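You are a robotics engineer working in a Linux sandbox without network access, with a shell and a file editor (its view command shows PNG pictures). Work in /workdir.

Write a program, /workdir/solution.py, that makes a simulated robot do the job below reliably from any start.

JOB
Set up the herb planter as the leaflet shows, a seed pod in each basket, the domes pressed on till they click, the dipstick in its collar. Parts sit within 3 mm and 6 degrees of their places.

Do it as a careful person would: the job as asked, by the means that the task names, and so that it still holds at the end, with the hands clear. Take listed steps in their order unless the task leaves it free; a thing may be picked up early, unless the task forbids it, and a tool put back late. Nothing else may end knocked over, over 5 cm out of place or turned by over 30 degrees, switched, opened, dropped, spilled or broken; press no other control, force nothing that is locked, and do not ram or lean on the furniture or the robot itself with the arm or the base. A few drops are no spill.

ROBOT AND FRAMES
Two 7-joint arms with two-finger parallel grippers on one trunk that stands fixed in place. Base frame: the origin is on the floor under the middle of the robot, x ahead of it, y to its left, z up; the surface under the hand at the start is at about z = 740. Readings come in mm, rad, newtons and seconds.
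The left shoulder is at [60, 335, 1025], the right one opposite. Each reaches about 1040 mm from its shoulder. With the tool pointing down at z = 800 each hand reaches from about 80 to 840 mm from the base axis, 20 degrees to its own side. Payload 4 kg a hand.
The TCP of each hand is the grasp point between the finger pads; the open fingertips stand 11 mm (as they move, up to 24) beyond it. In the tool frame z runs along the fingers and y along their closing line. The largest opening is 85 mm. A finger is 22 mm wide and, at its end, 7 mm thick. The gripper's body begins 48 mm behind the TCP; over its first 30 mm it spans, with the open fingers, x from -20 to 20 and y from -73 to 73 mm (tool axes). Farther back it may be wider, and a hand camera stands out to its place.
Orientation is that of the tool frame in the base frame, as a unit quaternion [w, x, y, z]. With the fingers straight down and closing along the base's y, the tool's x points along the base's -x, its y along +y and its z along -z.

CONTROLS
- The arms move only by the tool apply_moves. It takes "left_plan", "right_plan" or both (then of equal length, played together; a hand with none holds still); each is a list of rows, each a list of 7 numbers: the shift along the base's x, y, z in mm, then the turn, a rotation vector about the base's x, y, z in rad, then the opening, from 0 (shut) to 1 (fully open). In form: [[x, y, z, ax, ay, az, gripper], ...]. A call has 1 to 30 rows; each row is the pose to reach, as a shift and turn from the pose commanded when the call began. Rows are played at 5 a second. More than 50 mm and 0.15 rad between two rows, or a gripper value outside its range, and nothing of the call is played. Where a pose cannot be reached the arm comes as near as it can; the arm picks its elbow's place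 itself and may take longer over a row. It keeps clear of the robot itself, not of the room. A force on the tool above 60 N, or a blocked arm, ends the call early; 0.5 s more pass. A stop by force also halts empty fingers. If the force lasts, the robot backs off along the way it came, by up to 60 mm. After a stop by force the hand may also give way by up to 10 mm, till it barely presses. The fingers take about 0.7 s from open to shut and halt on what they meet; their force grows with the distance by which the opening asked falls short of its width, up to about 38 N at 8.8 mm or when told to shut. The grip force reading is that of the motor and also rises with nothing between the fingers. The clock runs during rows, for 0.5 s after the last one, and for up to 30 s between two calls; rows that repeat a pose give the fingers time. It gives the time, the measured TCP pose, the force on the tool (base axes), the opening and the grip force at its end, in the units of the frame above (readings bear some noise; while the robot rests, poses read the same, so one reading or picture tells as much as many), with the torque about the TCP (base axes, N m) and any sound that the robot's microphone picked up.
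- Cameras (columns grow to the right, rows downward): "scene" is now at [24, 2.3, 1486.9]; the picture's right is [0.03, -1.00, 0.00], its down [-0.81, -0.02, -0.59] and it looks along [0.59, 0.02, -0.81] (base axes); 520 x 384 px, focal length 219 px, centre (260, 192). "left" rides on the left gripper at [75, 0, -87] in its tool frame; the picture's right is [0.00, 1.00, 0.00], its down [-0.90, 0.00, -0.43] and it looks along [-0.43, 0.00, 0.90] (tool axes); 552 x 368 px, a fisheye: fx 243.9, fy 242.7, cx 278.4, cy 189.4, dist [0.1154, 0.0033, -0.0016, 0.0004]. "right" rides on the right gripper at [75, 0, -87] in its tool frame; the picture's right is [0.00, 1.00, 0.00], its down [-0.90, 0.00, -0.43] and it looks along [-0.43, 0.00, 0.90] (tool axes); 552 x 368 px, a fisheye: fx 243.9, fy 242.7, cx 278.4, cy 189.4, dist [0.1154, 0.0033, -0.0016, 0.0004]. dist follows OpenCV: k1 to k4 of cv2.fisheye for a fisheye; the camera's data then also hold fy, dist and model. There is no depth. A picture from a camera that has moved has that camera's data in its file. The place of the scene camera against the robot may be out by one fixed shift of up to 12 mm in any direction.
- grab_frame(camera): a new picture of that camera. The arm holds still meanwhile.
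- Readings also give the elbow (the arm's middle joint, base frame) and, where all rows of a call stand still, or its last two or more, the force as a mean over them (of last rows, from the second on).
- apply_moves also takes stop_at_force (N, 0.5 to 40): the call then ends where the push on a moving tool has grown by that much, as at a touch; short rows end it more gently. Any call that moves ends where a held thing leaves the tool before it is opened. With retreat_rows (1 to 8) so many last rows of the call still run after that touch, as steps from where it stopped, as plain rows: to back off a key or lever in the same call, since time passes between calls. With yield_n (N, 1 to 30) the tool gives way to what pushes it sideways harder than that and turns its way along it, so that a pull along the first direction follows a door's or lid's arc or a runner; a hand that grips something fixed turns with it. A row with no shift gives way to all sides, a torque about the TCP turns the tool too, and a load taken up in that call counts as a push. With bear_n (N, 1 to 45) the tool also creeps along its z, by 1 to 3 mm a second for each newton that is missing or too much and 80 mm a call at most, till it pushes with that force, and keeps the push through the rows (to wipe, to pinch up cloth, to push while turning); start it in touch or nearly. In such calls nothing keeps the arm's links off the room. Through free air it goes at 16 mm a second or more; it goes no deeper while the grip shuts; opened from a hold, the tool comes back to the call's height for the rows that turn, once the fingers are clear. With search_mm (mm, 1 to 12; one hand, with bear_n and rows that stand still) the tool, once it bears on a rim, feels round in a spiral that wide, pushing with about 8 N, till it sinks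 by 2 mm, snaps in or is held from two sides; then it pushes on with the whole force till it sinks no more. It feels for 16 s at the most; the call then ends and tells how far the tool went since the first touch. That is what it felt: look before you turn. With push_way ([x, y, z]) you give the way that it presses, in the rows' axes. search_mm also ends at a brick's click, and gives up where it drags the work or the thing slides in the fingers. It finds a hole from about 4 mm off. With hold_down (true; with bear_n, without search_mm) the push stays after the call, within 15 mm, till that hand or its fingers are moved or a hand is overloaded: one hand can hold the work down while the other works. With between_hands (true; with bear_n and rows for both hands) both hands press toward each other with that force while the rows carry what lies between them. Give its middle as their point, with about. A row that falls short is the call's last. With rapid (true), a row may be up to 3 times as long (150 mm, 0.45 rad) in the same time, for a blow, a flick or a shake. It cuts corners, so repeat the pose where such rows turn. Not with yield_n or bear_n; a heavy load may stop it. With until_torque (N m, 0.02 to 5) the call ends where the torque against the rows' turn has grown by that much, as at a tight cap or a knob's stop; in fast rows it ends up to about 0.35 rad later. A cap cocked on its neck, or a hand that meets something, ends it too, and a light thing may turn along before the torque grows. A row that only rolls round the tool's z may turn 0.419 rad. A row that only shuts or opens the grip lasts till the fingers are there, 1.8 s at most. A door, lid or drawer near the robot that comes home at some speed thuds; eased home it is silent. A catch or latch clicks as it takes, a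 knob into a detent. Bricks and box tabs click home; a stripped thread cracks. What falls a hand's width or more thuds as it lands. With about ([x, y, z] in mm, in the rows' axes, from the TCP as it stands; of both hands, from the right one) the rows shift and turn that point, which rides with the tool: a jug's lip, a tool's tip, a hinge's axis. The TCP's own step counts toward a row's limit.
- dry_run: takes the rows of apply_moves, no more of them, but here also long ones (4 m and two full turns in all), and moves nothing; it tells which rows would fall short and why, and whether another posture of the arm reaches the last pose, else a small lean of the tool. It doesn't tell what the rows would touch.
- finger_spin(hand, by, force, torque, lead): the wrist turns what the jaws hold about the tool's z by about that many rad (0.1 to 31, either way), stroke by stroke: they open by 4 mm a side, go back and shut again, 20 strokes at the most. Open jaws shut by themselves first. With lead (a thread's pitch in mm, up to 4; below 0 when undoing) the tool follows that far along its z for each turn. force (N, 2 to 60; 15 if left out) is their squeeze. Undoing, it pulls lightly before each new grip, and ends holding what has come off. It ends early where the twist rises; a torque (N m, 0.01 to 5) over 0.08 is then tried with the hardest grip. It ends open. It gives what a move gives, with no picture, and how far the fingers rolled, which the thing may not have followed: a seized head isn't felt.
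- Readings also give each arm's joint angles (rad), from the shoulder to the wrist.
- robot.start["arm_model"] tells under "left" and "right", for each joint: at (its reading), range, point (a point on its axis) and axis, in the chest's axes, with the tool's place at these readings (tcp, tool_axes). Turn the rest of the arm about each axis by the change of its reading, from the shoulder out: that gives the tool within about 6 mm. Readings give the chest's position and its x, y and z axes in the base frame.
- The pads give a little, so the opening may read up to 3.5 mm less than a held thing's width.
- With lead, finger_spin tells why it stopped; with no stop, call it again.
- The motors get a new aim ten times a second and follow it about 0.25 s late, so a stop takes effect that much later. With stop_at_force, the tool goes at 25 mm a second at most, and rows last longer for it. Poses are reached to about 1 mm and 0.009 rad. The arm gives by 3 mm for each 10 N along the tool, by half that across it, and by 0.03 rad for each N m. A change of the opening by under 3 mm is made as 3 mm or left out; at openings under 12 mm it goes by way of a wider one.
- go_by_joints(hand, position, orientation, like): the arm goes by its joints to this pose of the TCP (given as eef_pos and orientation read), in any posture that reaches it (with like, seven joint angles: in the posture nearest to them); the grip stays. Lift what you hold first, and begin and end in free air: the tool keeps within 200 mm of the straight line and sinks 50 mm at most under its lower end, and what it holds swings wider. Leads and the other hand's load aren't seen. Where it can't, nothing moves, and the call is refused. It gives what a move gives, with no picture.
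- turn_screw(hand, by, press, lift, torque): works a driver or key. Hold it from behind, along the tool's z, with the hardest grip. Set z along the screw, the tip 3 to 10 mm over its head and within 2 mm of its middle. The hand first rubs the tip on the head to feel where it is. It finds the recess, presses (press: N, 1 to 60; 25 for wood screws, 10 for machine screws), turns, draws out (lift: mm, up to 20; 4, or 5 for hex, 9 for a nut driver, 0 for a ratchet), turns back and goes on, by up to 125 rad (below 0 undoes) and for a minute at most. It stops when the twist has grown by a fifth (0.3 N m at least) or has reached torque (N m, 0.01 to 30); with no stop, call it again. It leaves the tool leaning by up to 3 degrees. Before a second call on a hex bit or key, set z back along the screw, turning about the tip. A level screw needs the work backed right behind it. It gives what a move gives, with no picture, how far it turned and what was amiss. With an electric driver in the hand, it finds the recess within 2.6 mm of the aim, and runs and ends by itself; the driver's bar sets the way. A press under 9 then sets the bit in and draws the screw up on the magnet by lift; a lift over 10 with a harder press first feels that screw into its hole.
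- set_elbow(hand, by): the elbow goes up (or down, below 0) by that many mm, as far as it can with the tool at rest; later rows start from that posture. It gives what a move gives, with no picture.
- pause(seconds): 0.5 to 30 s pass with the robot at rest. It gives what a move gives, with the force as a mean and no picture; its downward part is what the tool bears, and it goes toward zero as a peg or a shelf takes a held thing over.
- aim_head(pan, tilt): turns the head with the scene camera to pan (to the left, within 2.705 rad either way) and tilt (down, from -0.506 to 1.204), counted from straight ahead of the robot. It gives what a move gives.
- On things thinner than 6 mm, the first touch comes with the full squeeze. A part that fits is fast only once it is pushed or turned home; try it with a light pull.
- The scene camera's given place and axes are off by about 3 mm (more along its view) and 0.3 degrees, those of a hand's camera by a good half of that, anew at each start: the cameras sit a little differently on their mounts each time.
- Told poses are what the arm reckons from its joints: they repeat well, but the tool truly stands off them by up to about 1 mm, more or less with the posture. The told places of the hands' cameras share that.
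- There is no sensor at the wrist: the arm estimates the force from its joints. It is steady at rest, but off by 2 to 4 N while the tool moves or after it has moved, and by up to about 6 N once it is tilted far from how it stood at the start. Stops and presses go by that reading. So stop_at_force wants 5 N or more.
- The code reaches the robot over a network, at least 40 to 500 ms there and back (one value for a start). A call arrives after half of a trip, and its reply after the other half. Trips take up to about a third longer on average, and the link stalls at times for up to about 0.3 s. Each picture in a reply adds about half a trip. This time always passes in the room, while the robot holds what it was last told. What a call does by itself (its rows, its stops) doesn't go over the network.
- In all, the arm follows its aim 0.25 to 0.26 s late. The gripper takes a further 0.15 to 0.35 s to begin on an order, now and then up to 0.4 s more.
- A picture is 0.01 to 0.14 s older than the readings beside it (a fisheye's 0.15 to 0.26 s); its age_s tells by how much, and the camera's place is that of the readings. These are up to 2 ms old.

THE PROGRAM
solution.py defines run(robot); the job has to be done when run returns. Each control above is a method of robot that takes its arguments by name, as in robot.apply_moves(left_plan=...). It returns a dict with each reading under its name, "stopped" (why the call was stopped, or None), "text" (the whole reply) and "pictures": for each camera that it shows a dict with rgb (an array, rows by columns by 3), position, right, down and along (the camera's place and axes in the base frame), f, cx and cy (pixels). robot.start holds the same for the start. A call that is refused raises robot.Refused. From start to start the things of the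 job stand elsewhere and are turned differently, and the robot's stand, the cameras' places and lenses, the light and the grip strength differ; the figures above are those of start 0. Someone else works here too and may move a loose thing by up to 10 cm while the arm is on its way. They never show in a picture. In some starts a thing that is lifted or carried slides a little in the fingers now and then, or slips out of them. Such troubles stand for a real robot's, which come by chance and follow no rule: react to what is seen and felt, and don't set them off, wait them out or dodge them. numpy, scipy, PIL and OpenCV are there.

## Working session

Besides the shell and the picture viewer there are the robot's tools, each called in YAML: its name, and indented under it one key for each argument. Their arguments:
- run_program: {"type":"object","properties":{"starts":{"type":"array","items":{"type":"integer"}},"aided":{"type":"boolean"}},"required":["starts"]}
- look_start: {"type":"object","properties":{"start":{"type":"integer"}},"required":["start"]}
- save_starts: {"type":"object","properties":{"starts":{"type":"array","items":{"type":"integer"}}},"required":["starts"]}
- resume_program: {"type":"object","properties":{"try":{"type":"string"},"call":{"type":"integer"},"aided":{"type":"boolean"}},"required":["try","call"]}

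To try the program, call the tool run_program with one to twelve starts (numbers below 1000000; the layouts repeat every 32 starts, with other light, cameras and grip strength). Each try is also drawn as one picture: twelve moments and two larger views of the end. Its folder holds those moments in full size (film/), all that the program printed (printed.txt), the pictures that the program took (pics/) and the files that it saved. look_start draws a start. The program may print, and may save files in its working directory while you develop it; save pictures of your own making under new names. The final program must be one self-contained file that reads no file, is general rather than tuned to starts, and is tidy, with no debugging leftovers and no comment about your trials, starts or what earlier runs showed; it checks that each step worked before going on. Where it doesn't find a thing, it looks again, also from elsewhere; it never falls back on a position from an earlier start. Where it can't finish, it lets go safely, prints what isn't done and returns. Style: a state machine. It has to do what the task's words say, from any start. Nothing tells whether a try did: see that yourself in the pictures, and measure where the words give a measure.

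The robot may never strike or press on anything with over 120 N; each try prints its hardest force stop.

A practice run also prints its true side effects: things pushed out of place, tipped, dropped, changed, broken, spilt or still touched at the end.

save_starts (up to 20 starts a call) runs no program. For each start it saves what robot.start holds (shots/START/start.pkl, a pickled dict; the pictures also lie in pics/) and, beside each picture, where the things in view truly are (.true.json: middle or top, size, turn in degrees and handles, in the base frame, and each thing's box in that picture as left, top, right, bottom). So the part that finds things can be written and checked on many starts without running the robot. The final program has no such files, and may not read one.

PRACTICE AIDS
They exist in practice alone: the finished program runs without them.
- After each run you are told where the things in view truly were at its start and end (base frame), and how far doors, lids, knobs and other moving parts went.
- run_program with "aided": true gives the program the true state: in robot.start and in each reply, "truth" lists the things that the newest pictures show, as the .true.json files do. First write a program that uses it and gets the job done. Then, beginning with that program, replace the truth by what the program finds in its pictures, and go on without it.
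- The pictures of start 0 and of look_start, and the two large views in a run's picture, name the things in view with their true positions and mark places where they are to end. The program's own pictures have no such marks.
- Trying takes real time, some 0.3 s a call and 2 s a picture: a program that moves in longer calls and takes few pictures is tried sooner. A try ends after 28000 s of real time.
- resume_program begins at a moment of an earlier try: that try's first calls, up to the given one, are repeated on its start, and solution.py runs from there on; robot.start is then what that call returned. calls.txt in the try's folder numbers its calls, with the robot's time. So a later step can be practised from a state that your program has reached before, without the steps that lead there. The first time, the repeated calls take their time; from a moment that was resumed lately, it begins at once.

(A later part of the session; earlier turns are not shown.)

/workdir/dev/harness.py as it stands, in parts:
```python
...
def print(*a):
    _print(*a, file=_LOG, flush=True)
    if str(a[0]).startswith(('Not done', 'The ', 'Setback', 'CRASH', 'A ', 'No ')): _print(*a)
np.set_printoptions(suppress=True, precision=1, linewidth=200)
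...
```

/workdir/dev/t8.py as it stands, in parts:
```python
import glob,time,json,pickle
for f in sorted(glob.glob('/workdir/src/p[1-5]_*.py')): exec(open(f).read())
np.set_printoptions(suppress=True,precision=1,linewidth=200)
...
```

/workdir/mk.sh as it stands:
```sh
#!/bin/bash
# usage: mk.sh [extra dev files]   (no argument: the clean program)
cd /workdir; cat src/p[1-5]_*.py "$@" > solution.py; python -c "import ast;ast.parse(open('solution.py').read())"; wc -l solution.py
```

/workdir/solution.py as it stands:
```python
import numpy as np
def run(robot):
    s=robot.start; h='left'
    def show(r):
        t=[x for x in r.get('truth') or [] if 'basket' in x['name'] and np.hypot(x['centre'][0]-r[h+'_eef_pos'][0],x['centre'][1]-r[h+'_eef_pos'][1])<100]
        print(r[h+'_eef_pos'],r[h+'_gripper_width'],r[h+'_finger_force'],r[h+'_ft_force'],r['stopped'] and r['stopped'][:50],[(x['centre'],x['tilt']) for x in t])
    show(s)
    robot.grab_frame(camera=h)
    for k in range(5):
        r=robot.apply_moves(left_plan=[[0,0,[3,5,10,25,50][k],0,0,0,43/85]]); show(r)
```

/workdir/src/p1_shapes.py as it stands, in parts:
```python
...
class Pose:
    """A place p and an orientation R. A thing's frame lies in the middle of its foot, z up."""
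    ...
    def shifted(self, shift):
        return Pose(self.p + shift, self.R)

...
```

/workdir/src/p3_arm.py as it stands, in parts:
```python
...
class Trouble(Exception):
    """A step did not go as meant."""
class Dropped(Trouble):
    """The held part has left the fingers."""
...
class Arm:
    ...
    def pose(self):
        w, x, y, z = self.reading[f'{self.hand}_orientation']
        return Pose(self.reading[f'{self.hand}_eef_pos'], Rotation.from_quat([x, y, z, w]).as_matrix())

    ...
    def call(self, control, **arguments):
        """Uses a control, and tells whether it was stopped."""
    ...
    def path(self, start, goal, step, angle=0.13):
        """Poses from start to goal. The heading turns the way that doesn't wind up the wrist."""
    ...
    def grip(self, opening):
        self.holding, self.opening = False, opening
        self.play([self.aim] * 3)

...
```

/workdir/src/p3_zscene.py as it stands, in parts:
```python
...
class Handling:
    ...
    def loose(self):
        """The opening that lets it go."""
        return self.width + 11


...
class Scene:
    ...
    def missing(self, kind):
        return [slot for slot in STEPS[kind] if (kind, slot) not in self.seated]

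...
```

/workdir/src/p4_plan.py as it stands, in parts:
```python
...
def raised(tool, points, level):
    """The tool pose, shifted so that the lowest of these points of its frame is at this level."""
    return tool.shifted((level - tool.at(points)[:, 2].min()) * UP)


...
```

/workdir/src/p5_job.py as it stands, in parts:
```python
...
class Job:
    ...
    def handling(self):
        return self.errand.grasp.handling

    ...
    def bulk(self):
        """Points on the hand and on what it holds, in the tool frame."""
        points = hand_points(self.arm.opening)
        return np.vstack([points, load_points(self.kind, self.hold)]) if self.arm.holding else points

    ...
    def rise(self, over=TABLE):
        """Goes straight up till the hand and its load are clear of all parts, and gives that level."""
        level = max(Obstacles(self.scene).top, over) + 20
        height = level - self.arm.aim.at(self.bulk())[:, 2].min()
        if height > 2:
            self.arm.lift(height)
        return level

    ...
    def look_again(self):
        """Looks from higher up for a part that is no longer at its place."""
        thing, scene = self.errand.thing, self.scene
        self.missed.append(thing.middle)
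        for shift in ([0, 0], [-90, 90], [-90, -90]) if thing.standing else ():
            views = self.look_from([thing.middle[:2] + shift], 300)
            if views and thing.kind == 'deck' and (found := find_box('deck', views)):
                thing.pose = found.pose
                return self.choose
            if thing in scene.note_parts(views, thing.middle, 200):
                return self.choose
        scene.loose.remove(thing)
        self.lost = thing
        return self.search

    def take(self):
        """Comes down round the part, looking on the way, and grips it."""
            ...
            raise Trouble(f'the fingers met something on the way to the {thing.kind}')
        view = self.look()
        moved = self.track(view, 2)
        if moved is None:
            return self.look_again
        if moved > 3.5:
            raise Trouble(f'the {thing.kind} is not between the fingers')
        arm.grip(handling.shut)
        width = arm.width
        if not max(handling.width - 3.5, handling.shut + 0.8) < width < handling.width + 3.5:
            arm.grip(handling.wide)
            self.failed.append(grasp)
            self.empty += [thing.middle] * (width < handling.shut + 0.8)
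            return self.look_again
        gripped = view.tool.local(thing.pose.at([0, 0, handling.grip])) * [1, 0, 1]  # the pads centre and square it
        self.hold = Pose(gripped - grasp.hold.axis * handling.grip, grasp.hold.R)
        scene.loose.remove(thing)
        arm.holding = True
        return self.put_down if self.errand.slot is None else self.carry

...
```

```bash
cd /workdir && cat > dev/ed.py <<'E'
def sub(f,a,b):
    f='/workdir/src/'+{'1':'p1_shapes','2':'p2_vision','f':'p2_zfind','a':'p3_arm','s':'p3_zscene','p':'p4_plan','j':'p5_job'}[f]+'.py'
    s=open(f).read(); assert s.count(a)==1,(f,a,s.count(a))
    open(f,'w').write(s.replace(a,b))
E
cd dev && python - <<'E'
from ed import sub
sub('j','''        width = arm.width
        if not max(handling.width - 3.5, handling.shut + 0.8) < width < handling.width + 3.5:
            arm.grip(handling.wide)
            self.failed.append(grasp)
            self.empty += [thing.middle] * (width < handling.shut + 0.8)
            return self.look_again
''','''        if arm.width < handling.shut + 0.8:
            arm.grip(handling.wide)
            self.empty.append(thing.middle)
            return self.lose(thing)
        if abs(arm.width - handling.width) > 3.5:
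            arm.grip(handling.wide)
            raise Trouble(f'the grip on the {thing.kind} failed')
''')
sub('j','''        scene.loose.remove(thing)
        self.lost = thing
        return self.search

    def take''','''        return self.lose(thing)

    def lose(self, thing):
        self.scene.loose.remove(thing)
        self.lost = thing
        return self.search

    def take''')
E
timeout 550 python t8.py 2>&1 | cut -c1-260
```

```text
basket 76.6 60 c27 | D80>0 c20 | 60 c35 | -20 c27 | 70 c36 | -30 c51 | -20 c24 | 70 c33 | 60 c25 | 70 c33 | -20 c22 | 60 c27 | 60 c28 | -20 c35 | D80>0 c13 | 60 c27 2
basket 180 D150>76 c58 | D150>76 c50 | D150>76 c49 | D150>76 c59 | D150>76 c47 | NONE[457. 425.] g156 | NONE[713. -18.] g35 | D150>76 c51 | D150>76 c52 | D150>76 c60 | D150>76 c80 | D150>76 c58 | NONE[531. -63.] g30 | D150>76 c46 | D150>76 c66 | D150>76 c61 7
pod 87.2 -30 c24 | 70 c30 | 70 c26 | 70 c50 | 70 c23 | De10>87 c27 | De10>87 c22 | -30 c25 | -30 c53 | -30 c24 | De20>87 c23 | -30 c25 | 70 c50 | D80>0 c18 | -30 c26 | -30 c40 3
dipstick 84.8 60 c33 | 60 c23 | -30 c17 | -30 c19 | -30 c18 | 60 c39 | -30 c20 | 70 c32 | 60 c23 | -30 c18 | 60 c23 | -30 c20 | 70 c25 | -30 c18 | D-60>84 c29 | 60 c21 2
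dome 90 D60>0 c20 | 60 c29 | D60>0 c21 | De30>89 c22 | De30>89 c24 | De30>89 c23 | -30 c41 | 60 c101 | 60 c28 | -30 c39 | 60 c34 | De30>89 c22 | D90>20 c41 | -30 c47 | D70>0 c19 | -30 c38 10
dome 135 D-100>89 c70 | D100>36 c48 | D110>35 c57 | D110>35 c49 | D-80>89 c59 | D100>35 c45 | NONE[700.  51.] g17 | D100>35 c47 | NONE[672. 131.] g6 | D100>35 c48 | D100>35 c45 | D110>36 c49 | D100>35 c48 | D110>35 c54 | D-110>89 c72 | D100>35 c45 12
dome 180 D150>90 c71 | D150>89 c72 | D150>89 c75 | D150>89 c70 | D150>90 c72 | D150>89 c75 | D150>90 c73 | D-120>90 c75 | D150>89 c74 | D-120>89 c75 | D150>90 c72 | D-120>89 c75 | D-120>90 c75 | D150>89 c74 | D150>90 c75 | NONE[738. 118.] g33 9
```

```bash
cd /workdir/dev && python - <<'E'
from ed import sub
sub('p','''    for lean in LAYING_LEANS[thing.kind]:
''','''    for lean, extra in [(lean, lean / 5) for lean in LAYING_LEANS[thing.kind]] + [(thing.pose.lean, 100)]:
''')
sub('p','placing.cost += lean / 5 + abs(swing) / 30','placing.cost += extra + abs(swing) / 30')
E
cd .. && ./mk.sh dev/harness.py
```

```text
1694 solution.py
```

run_program:
  starts: [33,36,39,42,45,47]
  aided: true

```text
start 33: the program ran to its end; ended at 622 s after 535 calls; force stops 0; side effects: none; picture: runs/013_start33/film.png
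truly, at the start (base frame, mm): planter tank middle [604.0, -57.0, 775.0], turned -93.0 degrees; planter deck middle [747.0, -64.0, 758.0], turned -91.0 degrees; net basket middle [480.0, 104.0, 767.0], turned 95.0 degrees; peat seed pod middle [880.0, 268.0, 772.0], turned -153.0 degrees; net basket middle [495.0, 219.0, 767.0], turned 43.0 degrees; peat seed pod middle [515.0, -81.0, 772.0], turned -169.0 degrees; net basket middle [637.0, -552.0, 767.0], turned -82.0 degrees; peat seed pod middle [550.0, -441.0, 772.0], turned 175.0 degrees; net basket middle [430.0, -88.0, 767.0], turned 128.0 degrees; peat seed pod middle [596.0, -389.0, 772.0], turned 145.0 degrees; water dipstick middle [714.0, -430.0, 790.0], turned -99.0 degrees; seedling dome middle [643.0, 160.0, 758.0], turned -118.0 degrees; seedling dome middle [724.0, 169.0, 758.0], turned -94.0 degrees; seedling dome middle [811.0, -365.0, 758.0], turned 171.0 degrees; seedling dome middle [417.0, -460.0, 758.0], turned 144.0 degrees; dipstick holder middle [714.0, -430.0, 765.0], turned -99.0 degrees
truly, at the end (base frame, mm): planter tank middle [604.0, -57.0, 775.0], turned -93.0 degrees; planter deck middle [603.0, -57.0, 819.0], turned -93.0 degrees; net basket middle [610.0, 56.0, 800.0], turned 94.0 degrees; peat seed pod middle [609.0, 56.0, 809.0], turned 144.0 degrees; net basket middle [605.0, -8.0, 800.0], turned -46.0 degrees; peat seed pod middle [598.0, -107.0, 809.0], turned -137.0 degrees; net basket middle [596.0, -172.0, 800.0], turned -56.0 degrees; peat seed pod middle [605.0, -10.0, 809.0], turned -132.0 degrees; net basket middle [600.0, -107.0, 800.0], turned -67.0 degrees; peat seed pod middle [597.0, -172.0, 809.0], turned 156.0 degrees; water dipstick middle [603.0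, -57.0, 807.0], turned -68.0 degrees; seedling dome middle [610.0, 56.0, 837.0], turned -118.0 degrees; seedling dome middle [605.0, -8.0, 837.0], turned -134.0 degrees; seedling dome middle [596.0, -172.0, 837.0], turned -159.0 degrees; seedling dome middle [600.0, -107.0, 837.0], turned 173.0 degrees; dipstick holder middle [714.0, -430.0, 765.0], turned -99.0 degrees
Setback: the part slipped out of the fingers
Setback: the part slipped out of the fingers
The planter is set up.

start 36: the program ran to its end; ended at 523 s after 456 calls; force stops 0; side effects: none; picture: runs/013_start36/film.png
truly, at the start (base frame, mm): planter tank middle [644.0, -63.0, 775.0], turned -91.0 degrees; planter deck middle [790.0, -12.0, 758.0], turned -88.0 degrees; net basket middle [501.0, 333.0, 767.0], turned 86.0 degrees; peat seed pod middle [616.0, 277.0, 772.0], turned 49.0 degrees; net basket middle [645.0, 176.0, 767.0], turned -176.0 degrees; peat seed pod middle [759.0, 208.0, 772.0], turned -178.0 degrees; net basket middle [522.0, 12.0, 767.0], turned 112.0 degrees; peat seed pod middle [811.0, -319.0, 772.0], turned 129.0 degrees; net basket middle [661.0, -308.0, 767.0], turned -104.0 degrees; peat seed pod middle [734.0, -252.0, 772.0], turned 123.0 degrees; water dipstick middle [661.0, -444.0, 790.0], turned -123.0 degrees; seedling dome middle [765.0, 266.0, 758.0], turned -160.0 degrees; seedling dome middle [695.0, 392.0, 758.0], turned -37.0 degrees; seedling dome middle [452.0, -207.0, 758.0], turned 117.0 degrees; seedling dome middle [535.0, -331.0, 758.0], turned -37.0 degrees
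truly, at the end (base frame, mm): planter tank middle [646.0, -64.0, 775.0], turned -91.0 degrees; planter deck middle [647.0, -64.0, 819.0], turned -91.0 degrees; net basket middle [649.0, -13.0, 800.0], turned 48.0 degrees; peat seed pod middle [649.0, 52.0, 809.0], turned 20.0 degrees; net basket middle [649.0, 51.0, 800.0], turned 168.0 degrees; peat seed pod middle [648.0, -13.0, 809.0], turned 165.0 degrees; net basket middle [646.0, -113.0, 800.0], turned 93.0 degrees; peat seed pod middle [645.0, -113.0, 809.0], turned -177.0 degrees; net basket middle [646.0, -178.0, 800.0], turned -90.0 degrees; peat seed pod middle [645.0, -178.0, 809.0], turned 124.0 degrees; water dipstick middle [646.0, -64.0, 807.0], turned -76.0 degrees; seedling dome middle [649.0, 51.0, 837.0], turned -175.0 degrees; seedling dome middle [649.0, -13.0, 837.0], turned -94.0 degrees; seedling dome middle [646.0, -113.0, 837.0], turned 133.0 degrees; seedling dome middle [646.0, -178.0, 837.0], turned -36.0 degrees; dipstick holder middle [661.0, -445.0, 765.0], turned -123.0 degrees
The planter is set up.

start 39: the program ran to its end; ended at 697 s after 466 calls; force stops 0; side effects: none; picture: runs/013_start39/film.png
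truly, at the start (base frame, mm): planter tank middle [513.0, 75.0, 775.0], turned -2.0 degrees; planter deck middle [789.0, 84.0, 758.0], turned -94.0 degrees; net basket middle [740.0, 477.0, 767.0], turned 111.0 degrees; peat seed pod middle [612.0, 207.0, 772.0], turned -86.0 degrees; net basket middle [684.0, 213.0, 767.0], turned -25.0 degrees; peat seed pod middle [511.0, 239.0, 772.0], turned -72.0 degrees; net basket middle [533.0, -65.0, 767.0], turned -26.0 degrees; peat seed pod middle [675.0, -360.0, 772.0], turned -78.0 degrees; net basket middle [670.0, -97.0, 767.0], turned -64.0 degrees; peat seed pod middle [878.0, -198.0, 772.0], turned -133.0 degrees; water dipstick middle [711.0, -273.0, 790.0], turned -88.0 degrees; seedling dome middle [764.0, 282.0, 758.0], turned 92.0 degrees; seedling dome middle [655.0, 446.0, 758.0], turned 175.0 degrees; seedling dome middle [784.0, -172.0, 758.0], turned 54.0 degrees; seedling dome middle [611.0, -196.0, 758.0], turned 34.0 degrees; dipstick holder middle [711.0, -273.0, 765.0], turned -88.0 degrees
truly, at the end (base frame, mm): planter tank middle [515.0, 74.0, 775.0], turned -2.0 degrees; planter deck middle [516.0, 74.0, 819.0], turned 178.0 degrees; net basket middle [465.0, 76.0, 800.0], turned 80.0 degrees; peat seed pod middle [629.0, 71.0, 809.0], turned -104.0 degrees; net basket middle [629.0, 70.0, 800.0], turned -39.0 degrees; peat seed pod middle [564.0, 72.0, 809.0], turned -72.0 degrees; net basket middle [565.0, 72.0, 800.0], turned -10.0 degrees; peat seed pod middle [401.0, 76.0, 809.0], turned -32.0 degrees; net basket middle [402.0, 76.0, 800.0], turned -47.0 degrees; peat seed pod middle [466.0, 76.0, 809.0], turned -89.0 degrees; water dipstick middle [515.0, 74.0, 807.0], turned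 -43.0 degrees; seedling dome middle [402.0, 76.0, 837.0], turned 47.0 degrees; seedling dome middle [465.0, 76.0, 837.0], turned -155.0 degrees; seedling dome middle [629.0, 70.0, 837.0], turned 68.0 degrees; seedling dome middle [565.0, 72.0, 837.0], turned -12.0 degrees; dipstick holder middle [711.0, -273.0, 765.0], turned -88.0 degrees
The planter is set up.

start 42: the program ran to its end; ended at 647 s after 533 calls; force stops 0; side effects: none; picture: runs/013_start42/film.png
truly, at the start (base frame, mm): planter tank middle [470.0, -38.0, 775.0], turned 179.0 degrees; planter deck middle [765.0, 65.0, 758.0], turned -95.0 degrees; net basket middle [455.0, 72.0, 767.0], turned -115.0 degrees; peat seed pod middle [384.0, 136.0, 772.0], turned -128.0 degrees; net basket middle [504.0, 242.0, 767.0], turned 38.0 degrees; peat seed pod middle [602.0, 68.0, 772.0], turned -160.0 degrees; net basket middle [798.0, -426.0, 767.0], turned -68.0 degrees; peat seed pod middle [482.0, -142.0, 772.0], turned 112.0 degrees; net basket middle [621.0, -176.0, 767.0], turned -2.0 degrees; peat seed pod middle [557.0, -481.0, 772.0], turned 175.0 degrees; water dipstick middle [798.0, -298.0, 790.0], turned -123.0 degrees; seedling dome middle [757.0, 324.0, 758.0], turned 56.0 degrees; seedling dome middle [627.0, 384.0, 758.0], turned 176.0 degrees; seedling dome middle [737.0, -140.0, 758.0], turned -157.0 degrees; seedling dome middle [402.0, -187.0, 758.0], turned 52.0 degrees; dipstick holder middle [798.0, -298.0, 765.0], turned -123.0 degrees
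truly, at the end (base frame, mm): planter tank middle [470.0, -38.0, 775.0], turned 179.0 degrees; planter deck middle [471.0, -39.0, 819.0], turned 179.0 degrees; net basket middle [357.0, -36.0, 800.0], turned -130.0 degrees; peat seed pod middle [421.0, -39.0, 809.0], turned -162.0 degrees; net basket middle [522.0, -40.0, 800.0], turned 38.0 degrees; peat seed pod middle [584.0, -41.0, 809.0], turned -177.0 degrees; net basket middle [422.0, -39.0, 800.0], turned -77.0 degrees; peat seed pod middle [357.0, -35.0, 809.0], turned 129.0 degrees; net basket middle [585.0, -41.0, 800.0], turned 16.0 degrees; peat seed pod middle [523.0, -41.0, 809.0], turned -160.0 degrees; water dipstick middle [472.0, -39.0, 807.0], turned -77.0 degrees; seedling dome middle [422.0, -39.0, 837.0], turned -41.0 degrees; seedling dome middle [522.0, -40.0, 837.0], turned -153.0 degrees; seedling dome middle [585.0, -41.0, 837.0], turned -98.0 degrees; seedling dome middle [357.0, -36.0, 837.0], turned 97.0 degrees; dipstick holder middle [798.0, -298.0, 765.0], turned -123.0 degrees
Setback: the part slipped out of the fingers
The planter is set up.

start 45: the program ran to its end; ended at 660 s after 446 calls; force stops 0; side effects: none; picture: runs/013_start45/film.png
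truly, at the start (base frame, mm): planter tank middle [514.0, -79.0, 775.0], turned 104.0 degrees; planter deck middle [678.0, -141.0, 758.0], turned -93.0 degrees; net basket middle [439.0, 132.0, 767.0], turned 67.0 degrees; peat seed pod middle [769.0, 107.0, 772.0], turned 7.0 degrees; net basket middle [689.0, 56.0, 767.0], turned -78.0 degrees; peat seed pod middle [682.0, 276.0, 772.0], turned 96.0 degrees; net basket middle [411.0, -317.0, 767.0], turned -19.0 degrees; peat seed pod middle [790.0, -425.0, 772.0], turned 100.0 degrees; net basket middle [440.0, -431.0, 767.0], turned -169.0 degrees; peat seed pod middle [621.0, -485.0, 772.0], turned 35.0 degrees; water dipstick middle [637.0, -367.0, 790.0], turned -98.0 degrees; seedling dome middle [764.0, 315.0, 758.0], turned -63.0 degrees; seedling dome middle [596.0, 186.0, 758.0], turned 126.0 degrees; seedling dome middle [718.0, -569.0, 758.0], turned -43.0 degrees; seedling dome middle [549.0, -397.0, 758.0], turned -2.0 degrees; dipstick holder middle [637.0, -367.0, 765.0], turned -98.0 degrees
truly, at the end (base frame, mm): planter tank middle [514.0, -79.0, 775.0], turned 104.0 degrees; planter deck middle [515.0, -79.0, 819.0], turned -76.0 degrees; net basket middle [486.0, 32.0, 800.0], turned 67.0 degrees; peat seed pod middle [501.0, -30.0, 809.0], turned -23.0 degrees; net basket middle [502.0, -30.0, 800.0], turned -92.0 degrees; peat seed pod middle [487.0, 32.0, 809.0], turned 66.0 degrees; net basket middle [542.0, -189.0, 800.0], turned -3.0 degrees; peat seed pod middle [526.0, -127.0, 809.0], turned 160.0 degrees; net basket middle [526.0, -127.0, 800.0], turned -120.0 degrees; peat seed pod middle [543.0, -188.0, 809.0], turned 71.0 degrees; water dipstick middle [515.0, -79.0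, 807.0], turned -68.0 degrees; seedling dome middle [502.0, -30.0, 837.0], turned -108.0 degrees; seedling dome middle [486.0, 32.0, 837.0], turned 125.0 degrees; seedling dome middle [526.0, -127.0, 837.0], turned 44.0 degrees; seedling dome middle [542.0, -189.0, 837.0], turned 27.0 degrees; dipstick holder middle [637.0, -367.0, 765.0], turned -98.0 degrees
The planter is set up.

start 47: the program ran to its end; ended at 627 s after 487 calls; force stops 0; side effects: none; picture: runs/013_start47/film.png
truly, at the start (base frame, mm): planter tank middle [629.0, 22.0, 775.0], turned 87.0 degrees; planter deck middle [788.0, 76.0, 758.0], turned -77.0 degrees; net basket middle [686.0, 353.0, 767.0], turned 69.0 degrees; peat seed pod middle [531.0, -26.0, 772.0], turned 7.0 degrees; net basket middle [493.0, 153.0, 767.0], turned -96.0 degrees; peat seed pod middle [475.0, 352.0, 772.0], turned 108.0 degrees; net basket middle [494.0, -95.0, 767.0], turned -162.0 degrees; peat seed pod middle [627.0, -416.0, 772.0], turned -103.0 degrees; net basket middle [440.0, -173.0, 767.0], turned 84.0 degrees; peat seed pod middle [750.0, -248.0, 772.0], turned -93.0 degrees; water dipstick middle [735.0, -361.0, 790.0], turned -92.0 degrees; seedling dome middle [769.0, 316.0, 758.0], turned -59.0 degrees; seedling dome middle [661.0, 496.0, 758.0], turned 112.0 degrees; seedling dome middle [580.0, -208.0, 758.0], turned -160.0 degrees; seedling dome middle [860.0, -278.0, 758.0], turned 41.0 degrees
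truly, at the end (base frame, mm): planter tank middle [629.0, 22.0, 775.0], turned 87.0 degrees; planter deck middle [630.0, 22.0, 819.0], turned -93.0 degrees; net basket middle [627.0, -28.0, 800.0], turned 42.0 degrees; peat seed pod middle [626.0, -27.0, 809.0], turned 23.0 degrees; net basket middle [637.0, 137.0, 800.0], turned -95.0 degrees; peat seed pod middle [637.0, 135.0, 809.0], turned 92.0 degrees; net basket middle [632.0, 72.0, 800.0], turned -141.0 degrees; peat seed pod middle [632.0, 71.0, 809.0], turned -77.0 degrees; net basket middle [624.0, -91.0, 800.0], turned -167.0 degrees; peat seed pod middle [624.0, -91.0, 809.0], turned -60.0 degrees; water dipstick middle [630.0, 23.0, 807.0], turned -60.0 degrees; seedling dome middle [637.0, 137.0, 837.0], turned -74.0 degrees; seedling dome middle [632.0, 72.0, 837.0], turned 37.0 degrees; seedling dome middle [624.0, -91.0, 837.0], turned -159.0 degrees; seedling dome middle [627.0, -28.0, 837.0], turned 97.0 degrees; dipstick holder middle [735.0, -361.0, 765.0], turned -92.0 degrees
Setback: the part slipped out of the fingers
The planter is set up.
```

```bash
cd /workdir && for s in 33 42 47; do echo "== $s"; grep -B9 -A9 "slipped" runs/013_start$s/log.txt | grep "approach\|grip\|!\|recover\|see_load" | cut -c1-170; done; cat > dev/stat.py <<'E'
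import sys,re,glob,collections
for d in sorted(glob.glob('/workdir/runs/%s_*'%sys.argv[1])):
    L=open(d+'/log.txt').read().split('\n'); kind=None; state=None; out=collections.defaultdict(list); odd=collections.Counter()
    for l in L:
        m=re.match(r'\[\d+ t\d+\] (\w+) (\w*)',l)
        if m:
            state=m[1]
            if state=='approach': kind=m[2]
            if state=='insert': out[kind].append([])
            if state=='press': out['press'].append([])
            if state in('look_again','search','back_off','put_down','find_planter','give_up'): odd[state]+=1
        m=re.match(r'\s+lower short (\S+)',l)
        if m and state=='insert': out[kind][-1].append(round(float(m[1])))
        if m and state=='press': out['press'][-1].append(round(float(m[1])-7,1))
        m=re.match(r'\s+press (\d+)',l)
        if m: out['press'][-1].append('F'+m[1])
    print(d[-8:],'; '.join(k+' '+' '.join('/'.join(map(str,x)) for x in v) for k,v in out.items()),dict(odd))
E
python dev/stat.py 013
```

```text
== 33
     grip 43 -> 48.3
   ! 95 apply_moves thud stopped in row 5 (left hand): the held thing left the tool; the comman
     recover basket [437.6 -16.6 761.5] 3 True bas[438 -17 761]L76/65@0.57 ([434.0, -23.0, 760.0], 722.0, 78, -16.0)
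     grip 43 -> 48.9
   ! 206 apply_moves  stopped in row 4 (right hand): the held thing left the tool; the comma
     recover basket [445.1  33.6 776. ] 3 True bas[445  33 776]@0.80 ([446.0, 34.0, 767.0], 740.0, 0, -53.0)
== 42
     grip 40 -> 43.2
   ! 387 apply_moves  stopped in row 6 (left hand): the held thing left the tool; the comman
     recover dome [752.5 442.1 762.3] 3 True dom[755 438 758]L180/0@0.63 ([753.0, 438.0, 759.0], 740.0, 180, -45.0)
== 47
     grip 43 -> 48.4
   ! 126 apply_moves  stopped in row 4 (right hand): the held thing left the tool; the comma
     recover basket [ 436.3 -231.1  761.5] 3 True bas[ 438 -232  761]L76/-78@0.57 ([437.0, -225.0, 760.0], 731.0, 78, -168.0)
_start33 deck 1; basket 0    -1 0 -1; pod 0 1 -1 -1; dipstick 0; dome 0 1 0 0; press 0.2/F28 0.6/F28 0.7/F28 0.5/F28 {'search': 2}
_start36 deck 1; basket 0 0 -1 -1; pod 0 1 2 1; dipstick 1; dome 8/2 1 0 1; press 0.4/F28 0.9/F28 0.1/F28 0.2/F28 {}
_start39 deck 2; basket 1 0 0 0; pod 0 0 0 0; dipstick -1; dome 0 0 0 0; press 0.6/F28/F38 0.5/F28/F38 -0.2/F28 -0.2/F28/F38 {'look_again': 1}
_start42 deck 1; basket 0 0 -1 0; pod 0 0 0 0; dipstick 0; dome 1 0 0 7/14/1; press 0.7/F28 0.3/F28 0.2/F28 0.3/F28 {'search': 2, 'put_down': 1}
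_start45 deck 1; basket 0 0 -1 0; pod 0 0 1 1; dipstick -1; dome 1 -1 0 1; press 0.9/F28 1.0/F28 0.1/F28/F38 0.8/F28 {}
_start47 deck 0; basket 0 -1 -1 0; pod 0 0 0 -1; dipstick -1; dome 1 0 1 0; press 0.2/F28 -0.2/F28 0.4/F28 -0.3/F28 {'search': 1}
```

```bash
cd /workdir && grep -B16 "slipped" runs/013_start33/log.txt | grep "^\[\|grip\|!\|see_load\|lower" | cut -c1-170;  echo; grep -B14 "slipped" runs/013_start47/log.txt | grep "^\[\|grip\|!\|see_load\|lower" | cut -c1-170; echo; grep -B14 "slipped" runs/013_start42/log.txt | grep "^\[\|grip\|!\|see_load\|lower" | cut -c1-170; grep -A22 "approach basket at .*lean 7" runs/013_start33/log.txt | head -60 | grep "^\[\|grip\|!\|see_load\|lower" | cut -c1-170
```

```text
     grip 58 -> 58.3
[82 t108] choose 
[83 t108] approach basket at [430.6 -87.8 776. ] lean 0 left head -78/-63 slant 0 slot 50.0 cost 9.7
[86 t112] take 
     lower short -0.4 drift [-0.3  0.5] z 798.0 F [0.2, -0.4, 2.1]
     grip 43 -> 48.3
[94 t120] carry 
   ! 95 apply_moves thud stopped in row 5 (left hand): the held thing left the tool; the comman
     grip 58 -> 58.3
[193 t228] choose 
[194 t228] approach basket at [438.1 -16.9 761.5] lean 77 right head 66/57 slant 60 slot -50.0 cost 25.2
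[197 t231] take 
     lower short -0.5 drift [ 0.2 -0.1] z 776.3 F [0.6, -0.4, 1.4]
     grip 43 -> 48.9
[205 t240] carry 
   ! 206 apply_moves  stopped in row 4 (right hand): the held thing left the tool; the comma

[112 t147] choose 
[114 t151] approach basket at [ 441.1 -173.   776. ] lean 0 right head 57/57 slant 0 slot -113.5 cost 9.9
[117 t156] take 
     lower short -0.6 drift [0.1 0. ] z 797.8 F [1.5, -0.1, -0.4]
     grip 43 -> 48.4
[125 t166] carry 
   ! 126 apply_moves  stopped in row 4 (right hand): the held thing left the tool; the comma

[373 t452] choose 
[375 t456] approach dome at [758.  323.6 759. ] lean 0 left head -32/-2 slant 30 slot 50.0 cost 10.4
[378 t460] take 
     lower short -0.6 drift [0.2 0.1] z 769.0 F [-1.5, -0.5, 2.1]
     grip 40 -> 43.2
[386 t470] carry 
   ! 387 apply_moves  stopped in row 6 (left hand): the held thing left the tool; the comman
[194 t228] approach basket at [438.1 -16.9 761.5] lean 77 right head 66/57 slant 60 slot -50.0 cost 25.2
[197 t231] take 
     lower short -0.5 drift [ 0.2 -0.1] z 776.3 F [0.6, -0.4, 1.4]
     grip 43 -> 48.9
[205 t240] carry 
   ! 206 apply_moves  stopped in row 4 (right hand): the held thing left the tool; the comma
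[206 t242] search 
[223 t256] choose 
[224 t256] approach basket at [445.2  33.4 776. ] lean 0 right head 72/57 slant 0 slot -50.0 cost 9.9
```

```bash
cd /workdir && cat > dev/drops.py <<'E'


def dev_hook(job):
    """Practice only: lets some parts fall on purpose, to exercise the recovery."""
    rng = np.random.default_rng(int(abs(job.robot.start['left_eef_pos'][0] * 10 + job.robot.start['right_eef_pos'][1] * 1000)) + DROP_SEED)
    todo = dict(DROPS); todo['deck'] = int(rng.random() < todo['deck'])
    carry = job.carry; done = set()
    def dropping():
        arm = job.arm; key = job.kind, len(job.scene.missing(job.kind))
        if not todo[job.kind] or key in done: return carry()
        todo[job.kind] -= 1; done.add(key)
        if rng.random() < DROP_LIFT:
            poses = [arm.aim.shifted(22 * i * UP) for i in range(1, 8)]; k = int(rng.integers(1, 4)); frac = -1
            wob = rng.normal(size=3) * 0.05
            poses = [p if i < k else Pose(p.p + np.r_[wob[:2] * 150, 0], Rotation.from_rotvec(wob).as_matrix() @ p.R) for i, p in enumerate(poses)]
        else:
            level = job.rise(); goal = raised(job.errand.release, job.bulk(), level + 6)
            poses = arm.path(arm.aim, goal, 35); poses += poses[-1:] * 4
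            frac = rng.uniform(*DROP_AT); k = min(int(frac * (len(poses) - 4)), len(poses) - 4)
        plan = arm.plan(poses[:k + 3]); rows = list(plan.values())[0]
        for row in rows[k:]: row[6] = min(1, (job.handling.width + 25) / 85)
        arm.holding = False; arm.aim = poses[k + 2]; arm.opening = rows[-1][6] * 85
        arm.call('apply_moves', **plan); arm.call('pause', seconds=1)
        print('     DROP', job.kind, 'frac %.2f' % frac, 'at', poses[k].p)
        raise Dropped('on purpose ' + job.kind)
    job.carry = dropping
DROPS = {'deck': 0.6, 'basket': 3, 'pod': 3, 'dipstick': 1, 'dome': 3}
DROP_LIFT, DROP_AT, DROP_SEED = 0.45, (0.1, 0.9), 0
E
sed -i "s/if str(a\[0\]).startswith(('Not done', 'The ', 'Setback', 'CRASH', 'A ', 'No ')): _print/if str(a[0]).startswith(('Not done', 'The ', 'Setback', 'CRASH', 'A ', 'No ')) and 'on purpose' not in str(a[0]): _print/" dev/harness.py
cd dev && python - <<'E'
from ed import sub
sub('f',"'pod': (87.2,), 'dipstick'","'pod': (87.2, 180), 'dipstick'")
E
cd .. && ./mk.sh dev/harness.py dev/drops.py; ls runs/011_start35/pics | wc -l
```

```text
1722 solution.py
586
```

run_program:
  starts: [64,66,67,69,72,73]
  aided: true

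```text
start 64: the program ran to its end; ended at 1681 s after 1210 calls; force stops 0; side effects: none; picture: runs/014_start64/film.png
truly, at the start (base frame, mm): planter tank middle [477.0, 11.0, 775.0], turned -16.0 degrees; planter deck middle [702.0, 62.0, 758.0], turned -89.0 degrees; net basket middle [481.0, 336.0, 767.0], turned -178.0 degrees; peat seed pod middle [514.0, 213.0, 772.0], turned -106.0 degrees; net basket middle [545.0, 147.0, 767.0], turned 8.0 degrees; peat seed pod middle [782.0, 442.0, 772.0], turned -66.0 degrees; net basket middle [538.0, -252.0, 767.0], turned 34.0 degrees; peat seed pod middle [796.0, -59.0, 772.0], turned 113.0 degrees; net basket middle [843.0, -232.0, 767.0], turned 56.0 degrees; peat seed pod middle [709.0, -399.0, 772.0], turned -139.0 degrees; water dipstick middle [562.0, -343.0, 790.0], turned -68.0 degrees; seedling dome middle [737.0, 269.0, 758.0], turned 55.0 degrees; seedling dome middle [788.0, 357.0, 758.0], turned -148.0 degrees; seedling dome middle [458.0, -178.0, 758.0], turned -110.0 degrees; seedling dome middle [628.0, -229.0, 758.0], turned -139.0 degrees; dipstick holder middle [562.0, -343.0, 765.0], turned -68.0 degrees
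truly, at the end (base frame, mm): planter tank middle [478.0, 10.0, 775.0], turned -16.0 degrees; planter deck middle [477.0, 9.0, 819.0], turned 164.0 degrees; net basket middle [367.0, 41.0, 800.0], turned 141.0 degrees; peat seed pod middle [525.0, -4.0, 809.0], turned -136.0 degrees; net basket middle [525.0, -5.0, 800.0], turned 50.0 degrees; peat seed pod middle [368.0, 41.0, 809.0], turned -127.0 degrees; net basket middle [430.0, 23.0, 800.0], turned 4.0 degrees; peat seed pod middle [587.0, -21.0, 809.0], turned 128.0 degrees; net basket middle [587.0, -22.0, 800.0], turned 107.0 degrees; peat seed pod middle [430.0, 22.0, 809.0], turned -40.0 degrees; water dipstick middle [477.0, 9.0, 807.0], turned -7.0 degrees; seedling dome middle [525.0, -5.0, 837.0], turned 51.0 degrees; seedling dome middle [367.0, 41.0, 837.0], turned 153.0 degrees; seedling dome middle [587.0, -22.0, 837.0], turned -91.0 degrees; seedling dome middle [430.0, 23.0, 837.0], turned -180.0 degrees; dipstick holder middle [559.0, -322.0, 765.0], turned -65.0 degrees
Setback: row 2 steps farther than a row can; nothing moved
The planter is set up.

start 66: the program ran to its end; ended at 408 s after 277 calls; force stops 0; side effects: none; picture: runs/014_start66/film.png
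truly, at the start (base frame, mm): planter tank middle [595.0, 100.0, 775.0], turned -90.0 degrees; planter deck middle [728.0, 75.0, 758.0], turned 91.0 degrees; net basket middle [734.0, 293.0, 767.0], turned 98.0 degrees; peat seed pod middle [497.0, 99.0, 772.0], turned 0.0 degrees; net basket middle [519.0, 381.0, 767.0], turned -99.0 degrees; peat seed pod middle [550.0, 309.0, 772.0], turned 179.0 degrees; net basket middle [434.0, -2.0, 767.0], turned 146.0 degrees; peat seed pod middle [704.0, -329.0, 772.0], turned -105.0 degrees; net basket middle [471.0, -161.0, 767.0], turned 42.0 degrees; peat seed pod middle [821.0, -142.0, 772.0], turned -44.0 degrees; water dipstick middle [724.0, -152.0, 790.0], turned -74.0 degrees; seedling dome middle [616.0, 442.0, 758.0], turned 44.0 degrees; seedling dome middle [724.0, 525.0, 758.0], turned -56.0 degrees; seedling dome middle [443.0, -262.0, 758.0], turned 136.0 degrees; seedling dome middle [629.0, -207.0, 758.0], turned -95.0 degrees; dipstick holder middle [724.0, -152.0, 765.0], turned -74.0 degrees
truly, at the end (base frame, mm): planter tank middle [595.0, 100.0, 775.0], turned -90.0 degrees; planter deck middle [595.0, 99.0, 819.0], turned 90.0 degrees; net basket middle [619.0, 196.0, 840.0], turned 66.0 degrees; peat seed pod middle [497.0, 99.0, 772.0], turned 0.0 degrees; net basket middle [594.0, 213.0, 800.0], turned -119.0 degrees; peat seed pod middle [550.0, 309.0, 772.0], turned 179.0 degrees; net basket middle [595.0, 50.0, 800.0], turned 78.0 degrees; peat seed pod middle [704.0, -329.0, 772.0], turned -105.0 degrees; net basket middle [595.0, -15.0, 800.0], turned 70.0 degrees; peat seed pod middle [821.0, -142.0, 772.0], turned -44.0 degrees; water dipstick middle [724.0, -152.0, 790.0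], turned -74.0 degrees; seedling dome middle [616.0, 442.0, 758.0], turned 44.0 degrees; seedling dome middle [724.0, 525.0, 758.0], turned -56.0 degrees; seedling dome middle [443.0, -262.0, 758.0], turned 136.0 degrees; seedling dome middle [629.0, -207.0, 758.0], turned -95.0 degrees
No basket can be taken where it is.
Not done: 1 x basket not seated, 4 x pod not seated, 1 x dipstick not seated, 4 x dome not seated

start 67: the program ran to its end; ended at 719 s after 676 calls; force stops 0; side effects: none; picture: runs/014_start67/film.png
truly, at the start (base frame, mm): planter tank middle [595.0, 0.0, 775.0], turned -90.0 degrees; planter deck middle [750.0, 22.0, 758.0], turned 101.0 degrees; net basket middle [465.0, -12.0, 767.0], turned 102.0 degrees; peat seed pod middle [718.0, 369.0, 772.0], turned -28.0 degrees; net basket middle [474.0, 168.0, 767.0], turned -172.0 degrees; peat seed pod middle [427.0, 54.0, 772.0], turned -40.0 degrees; net basket middle [410.0, -306.0, 767.0], turned 120.0 degrees; peat seed pod middle [835.0, -211.0, 772.0], turned -115.0 degrees; net basket middle [827.0, -408.0, 767.0], turned -5.0 degrees; peat seed pod middle [514.0, -209.0, 772.0], turned -168.0 degrees; water dipstick middle [586.0, -275.0, 790.0], turned -115.0 degrees; seedling dome middle [783.0, 375.0, 758.0], turned -99.0 degrees; seedling dome middle [729.0, 238.0, 758.0], turned -179.0 degrees; seedling dome middle [743.0, -184.0, 758.0], turned -137.0 degrees; seedling dome middle [721.0, -292.0, 758.0], turned -129.0 degrees; dipstick holder middle [586.0, -275.0, 765.0], turned -115.0 degrees
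truly, at the end (base frame, mm): planter tank middle [593.0, 0.0, 775.0], turned -90.0 degrees; planter deck middle [594.0, 0.0, 819.0], turned 91.0 degrees; net basket middle [602.0, 53.0, 827.0], turned 126.0 degrees; peat seed pod middle [718.0, 369.0, 772.0], turned -28.0 degrees; net basket middle [592.0, 114.0, 800.0], turned 173.0 degrees; peat seed pod middle [427.0, 54.0, 772.0], turned -40.0 degrees; net basket middle [519.0, -266.0, 760.0], turned 149.0 degrees; peat seed pod middle [835.0, -211.0, 772.0], turned -115.0 degrees; net basket middle [594.0, -114.0, 800.0], turned 42.0 degrees; peat seed pod middle [483.0, -251.0, 753.0], turned 153.0 degrees; water dipstick middle [586.0, -275.0, 790.0], turned -115.0 degrees; seedling dome middle [783.0, 375.0, 758.0], turned -99.0 degrees; seedling dome middle [729.0, 238.0, 758.0], turned -179.0 degrees; seedling dome middle [743.0, -184.0, 758.0], turned -137.0 degrees; seedling dome middle [721.0, -292.0, 758.0], turned -129.0 degrees; dipstick holder middle [586.0, -275.0, 765.0], turned -115.0 degrees
A basket is not to be found.
Not done: 2 x basket not seated, 4 x pod not seated, 1 x dipstick not seated, 4 x dome not seated

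start 69: the program ran to its end; ended at 636 s after 573 calls; force stops 0; side effects: none; picture: runs/014_start69/film.png
truly, at the start (base frame, mm): planter tank middle [519.0, 101.0, 775.0], turned -109.0 degrees; planter deck middle [713.0, 50.0, 758.0], turned 75.0 degrees; net basket middle [768.0, 331.0, 767.0], turned -54.0 degrees; peat seed pod middle [569.0, 310.0, 772.0], turned 95.0 degrees; net basket middle [682.0, 309.0, 767.0], turned -79.0 degrees; peat seed pod middle [654.0, 513.0, 772.0], turned -65.0 degrees; net basket middle [450.0, -207.0, 767.0], turned -158.0 degrees; peat seed pod middle [519.0, -112.0, 772.0], turned -13.0 degrees; net basket middle [709.0, -225.0, 767.0], turned 120.0 degrees; peat seed pod middle [829.0, -236.0, 772.0], turned -113.0 degrees; water dipstick middle [644.0, -323.0, 790.0], turned -77.0 degrees; seedling dome middle [731.0, 449.0, 758.0], turned -166.0 degrees; seedling dome middle [462.0, 369.0, 758.0], turned 157.0 degrees; seedling dome middle [766.0, -315.0, 758.0], turned 8.0 degrees; seedling dome middle [624.0, -187.0, 758.0], turned -2.0 degrees; dipstick holder middle [644.0, -324.0, 765.0], turned -77.0 degrees
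truly, at the end (base frame, mm): planter tank middle [519.0, 101.0, 775.0], turned -109.0 degrees; planter deck middle [520.0, 101.0, 819.0], turned 71.0 degrees; peat seed pod middle [569.0, 310.0, 772.0], turned 95.0 degrees; net basket middle [556.0, 208.0, 800.0], turned -172.0 degrees; peat seed pod middle [654.0, 513.0, 772.0], turned -65.0 degrees; net basket middle [484.0, -8.0, 800.0], turned -128.0 degrees; peat seed pod middle [519.0, -112.0, 772.0], turned -13.0 degrees; net basket middle [503.0, 53.0, 800.0], turned -173.0 degrees; peat seed pod middle [829.0, -236.0, 772.0], turned -113.0 degrees; water dipstick middle [644.0, -323.0, 790.0], turned -77.0 degrees; seedling dome middle [766.0, -315.0, 758.0], turned 8.0 degrees; seedling dome middle [624.0, -187.0, 758.0], turned -2.0 degrees; dipstick holder middle [644.0, -324.0, 765.0], turned -77.0 degrees
Setback: the part slipped out of the fingers
Setback: the part slipped out of the fingers
A basket is not to be found.
Not done: 1 x basket not seated, 4 x pod not seated, 1 x dipstick not seated, 4 x dome not seated

start 72: the program ran to its end; ended at 1117 s after 1024 calls; force stops 0; side effects: none; picture: runs/014_start72/film.png
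truly, at the start (base frame, mm): planter tank middle [601.0, 48.0, 775.0], turned -86.0 degrees; planter deck middle [730.0, 50.0, 758.0], turned -90.0 degrees; net basket middle [491.0, 347.0, 767.0], turned -163.0 degrees; peat seed pod middle [756.0, 242.0, 772.0], turned 100.0 degrees; net basket middle [737.0, 326.0, 767.0], turned 8.0 degrees; peat seed pod middle [436.0, 151.0, 772.0], turned 68.0 degrees; net basket middle [493.0, -175.0, 767.0], turned 170.0 degrees; peat seed pod middle [811.0, 96.0, 772.0], turned -84.0 degrees; net basket middle [540.0, -290.0, 767.0], turned 163.0 degrees; peat seed pod middle [528.0, -408.0, 772.0], turned 132.0 degrees; water dipstick middle [740.0, -332.0, 790.0], turned -79.0 degrees; seedling dome middle [645.0, 412.0, 758.0], turned 19.0 degrees; seedling dome middle [625.0, 256.0, 758.0], turned -144.0 degrees; seedling dome middle [702.0, -196.0, 758.0], turned -35.0 degrees; seedling dome middle [620.0, -191.0, 758.0], turned 146.0 degrees
truly, at the end (base frame, mm): planter tank middle [602.0, 48.0, 775.0], turned -86.0 degrees; planter deck middle [602.0, 48.0, 819.0], turned -86.0 degrees; net basket middle [594.0, 163.0, 800.0], turned -172.0 degrees; peat seed pod middle [593.0, 164.0, 809.0], turned 57.0 degrees; net basket middle [605.0, -1.0, 800.0], turned -19.0 degrees; peat seed pod middle [600.0, 96.0, 809.0], turned 57.0 degrees; net basket middle [608.0, -66.0, 800.0], turned 169.0 degrees; peat seed pod middle [605.0, -1.0, 809.0], turned -159.0 degrees; net basket middle [599.0, 97.0, 800.0], turned 63.0 degrees; peat seed pod middle [608.0, -65.0, 809.0], turned 164.0 degrees; water dipstick middle [602.0, 48.0, 807.0], turned -21.0 degrees; seedling dome middle [594.0, 163.0, 837.0], turned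 4.0 degrees; seedling dome middle [605.0, -1.0, 837.0], turned 40.0 degrees; seedling dome middle [608.0, -66.0, 837.0], turned -20.0 degrees; seedling dome middle [599.0, 97.0, 837.0], turned -12.0 degrees; dipstick holder middle [739.0, -328.0, 765.0], turned -78.0 degrees
The planter is set up.

start 73: the program ran to its end; ended at 620 s after 564 calls; force stops 0; side effects: none; picture: runs/014_start73/film.png
truly, at the start (base frame, mm): planter tank middle [489.0, -43.0, 775.0], turned -155.0 degrees; planter deck middle [746.0, 23.0, 758.0], turned -87.0 degrees; net basket middle [670.0, 374.0, 767.0], turned -61.0 degrees; peat seed pod middle [462.0, 267.0, 772.0], turned 134.0 degrees; net basket middle [631.0, 143.0, 767.0], turned -163.0 degrees; peat seed pod middle [670.0, 209.0, 772.0], turned -24.0 degrees; net basket middle [485.0, -315.0, 767.0], turned -5.0 degrees; peat seed pod middle [683.0, -194.0, 772.0], turned -122.0 degrees; net basket middle [585.0, -506.0, 767.0], turned -93.0 degrees; peat seed pod middle [890.0, -328.0, 772.0], turned -83.0 degrees; water dipstick middle [740.0, -337.0, 790.0], turned -77.0 degrees; seedling dome middle [751.0, 248.0, 758.0], turned -144.0 degrees; seedling dome middle [767.0, 374.0, 758.0], turned 133.0 degrees; seedling dome middle [473.0, -201.0, 758.0], turned -136.0 degrees; seedling dome middle [826.0, -420.0, 758.0], turned 70.0 degrees
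truly, at the end (base frame, mm): planter tank middle [486.0, -43.0, 775.0], turned -154.0 degrees; planter deck middle [486.0, -42.0, 819.0], turned -154.0 degrees; net basket middle [589.0, 6.0, 800.0], turned -101.0 degrees; peat seed pod middle [385.0, -91.0, 809.0], turned 92.0 degrees; net basket middle [531.0, -21.0, 800.0], turned 124.0 degrees; peat seed pod middle [588.0, 6.0, 809.0], turned 91.0 degrees; net basket middle [441.0, -64.0, 800.0], turned 176.0 degrees; peat seed pod middle [570.0, -94.0, 753.0], turned -114.0 degrees; net basket middle [383.0, -92.0, 800.0], turned -36.0 degrees; peat seed pod middle [531.0, -23.0, 809.0], turned -37.0 degrees; water dipstick middle [740.0, -337.0, 790.0], turned -77.0 degrees; seedling dome middle [751.0, 248.0, 758.0], turned -144.0 degrees; seedling dome middle [767.0, 374.0, 758.0], turned 133.0 degrees; seedling dome middle [473.0, -201.0, 758.0], turned -136.0 degrees; seedling dome middle [826.0, -420.0, 758.0], turned 70.0 degrees; dipstick holder middle [740.0, -337.0, 765.0], turned -77.0 degrees
No pod can be taken where it is.
Not done: 1 x pod not seated, 1 x dipstick not seated, 4 x dome not seated
```

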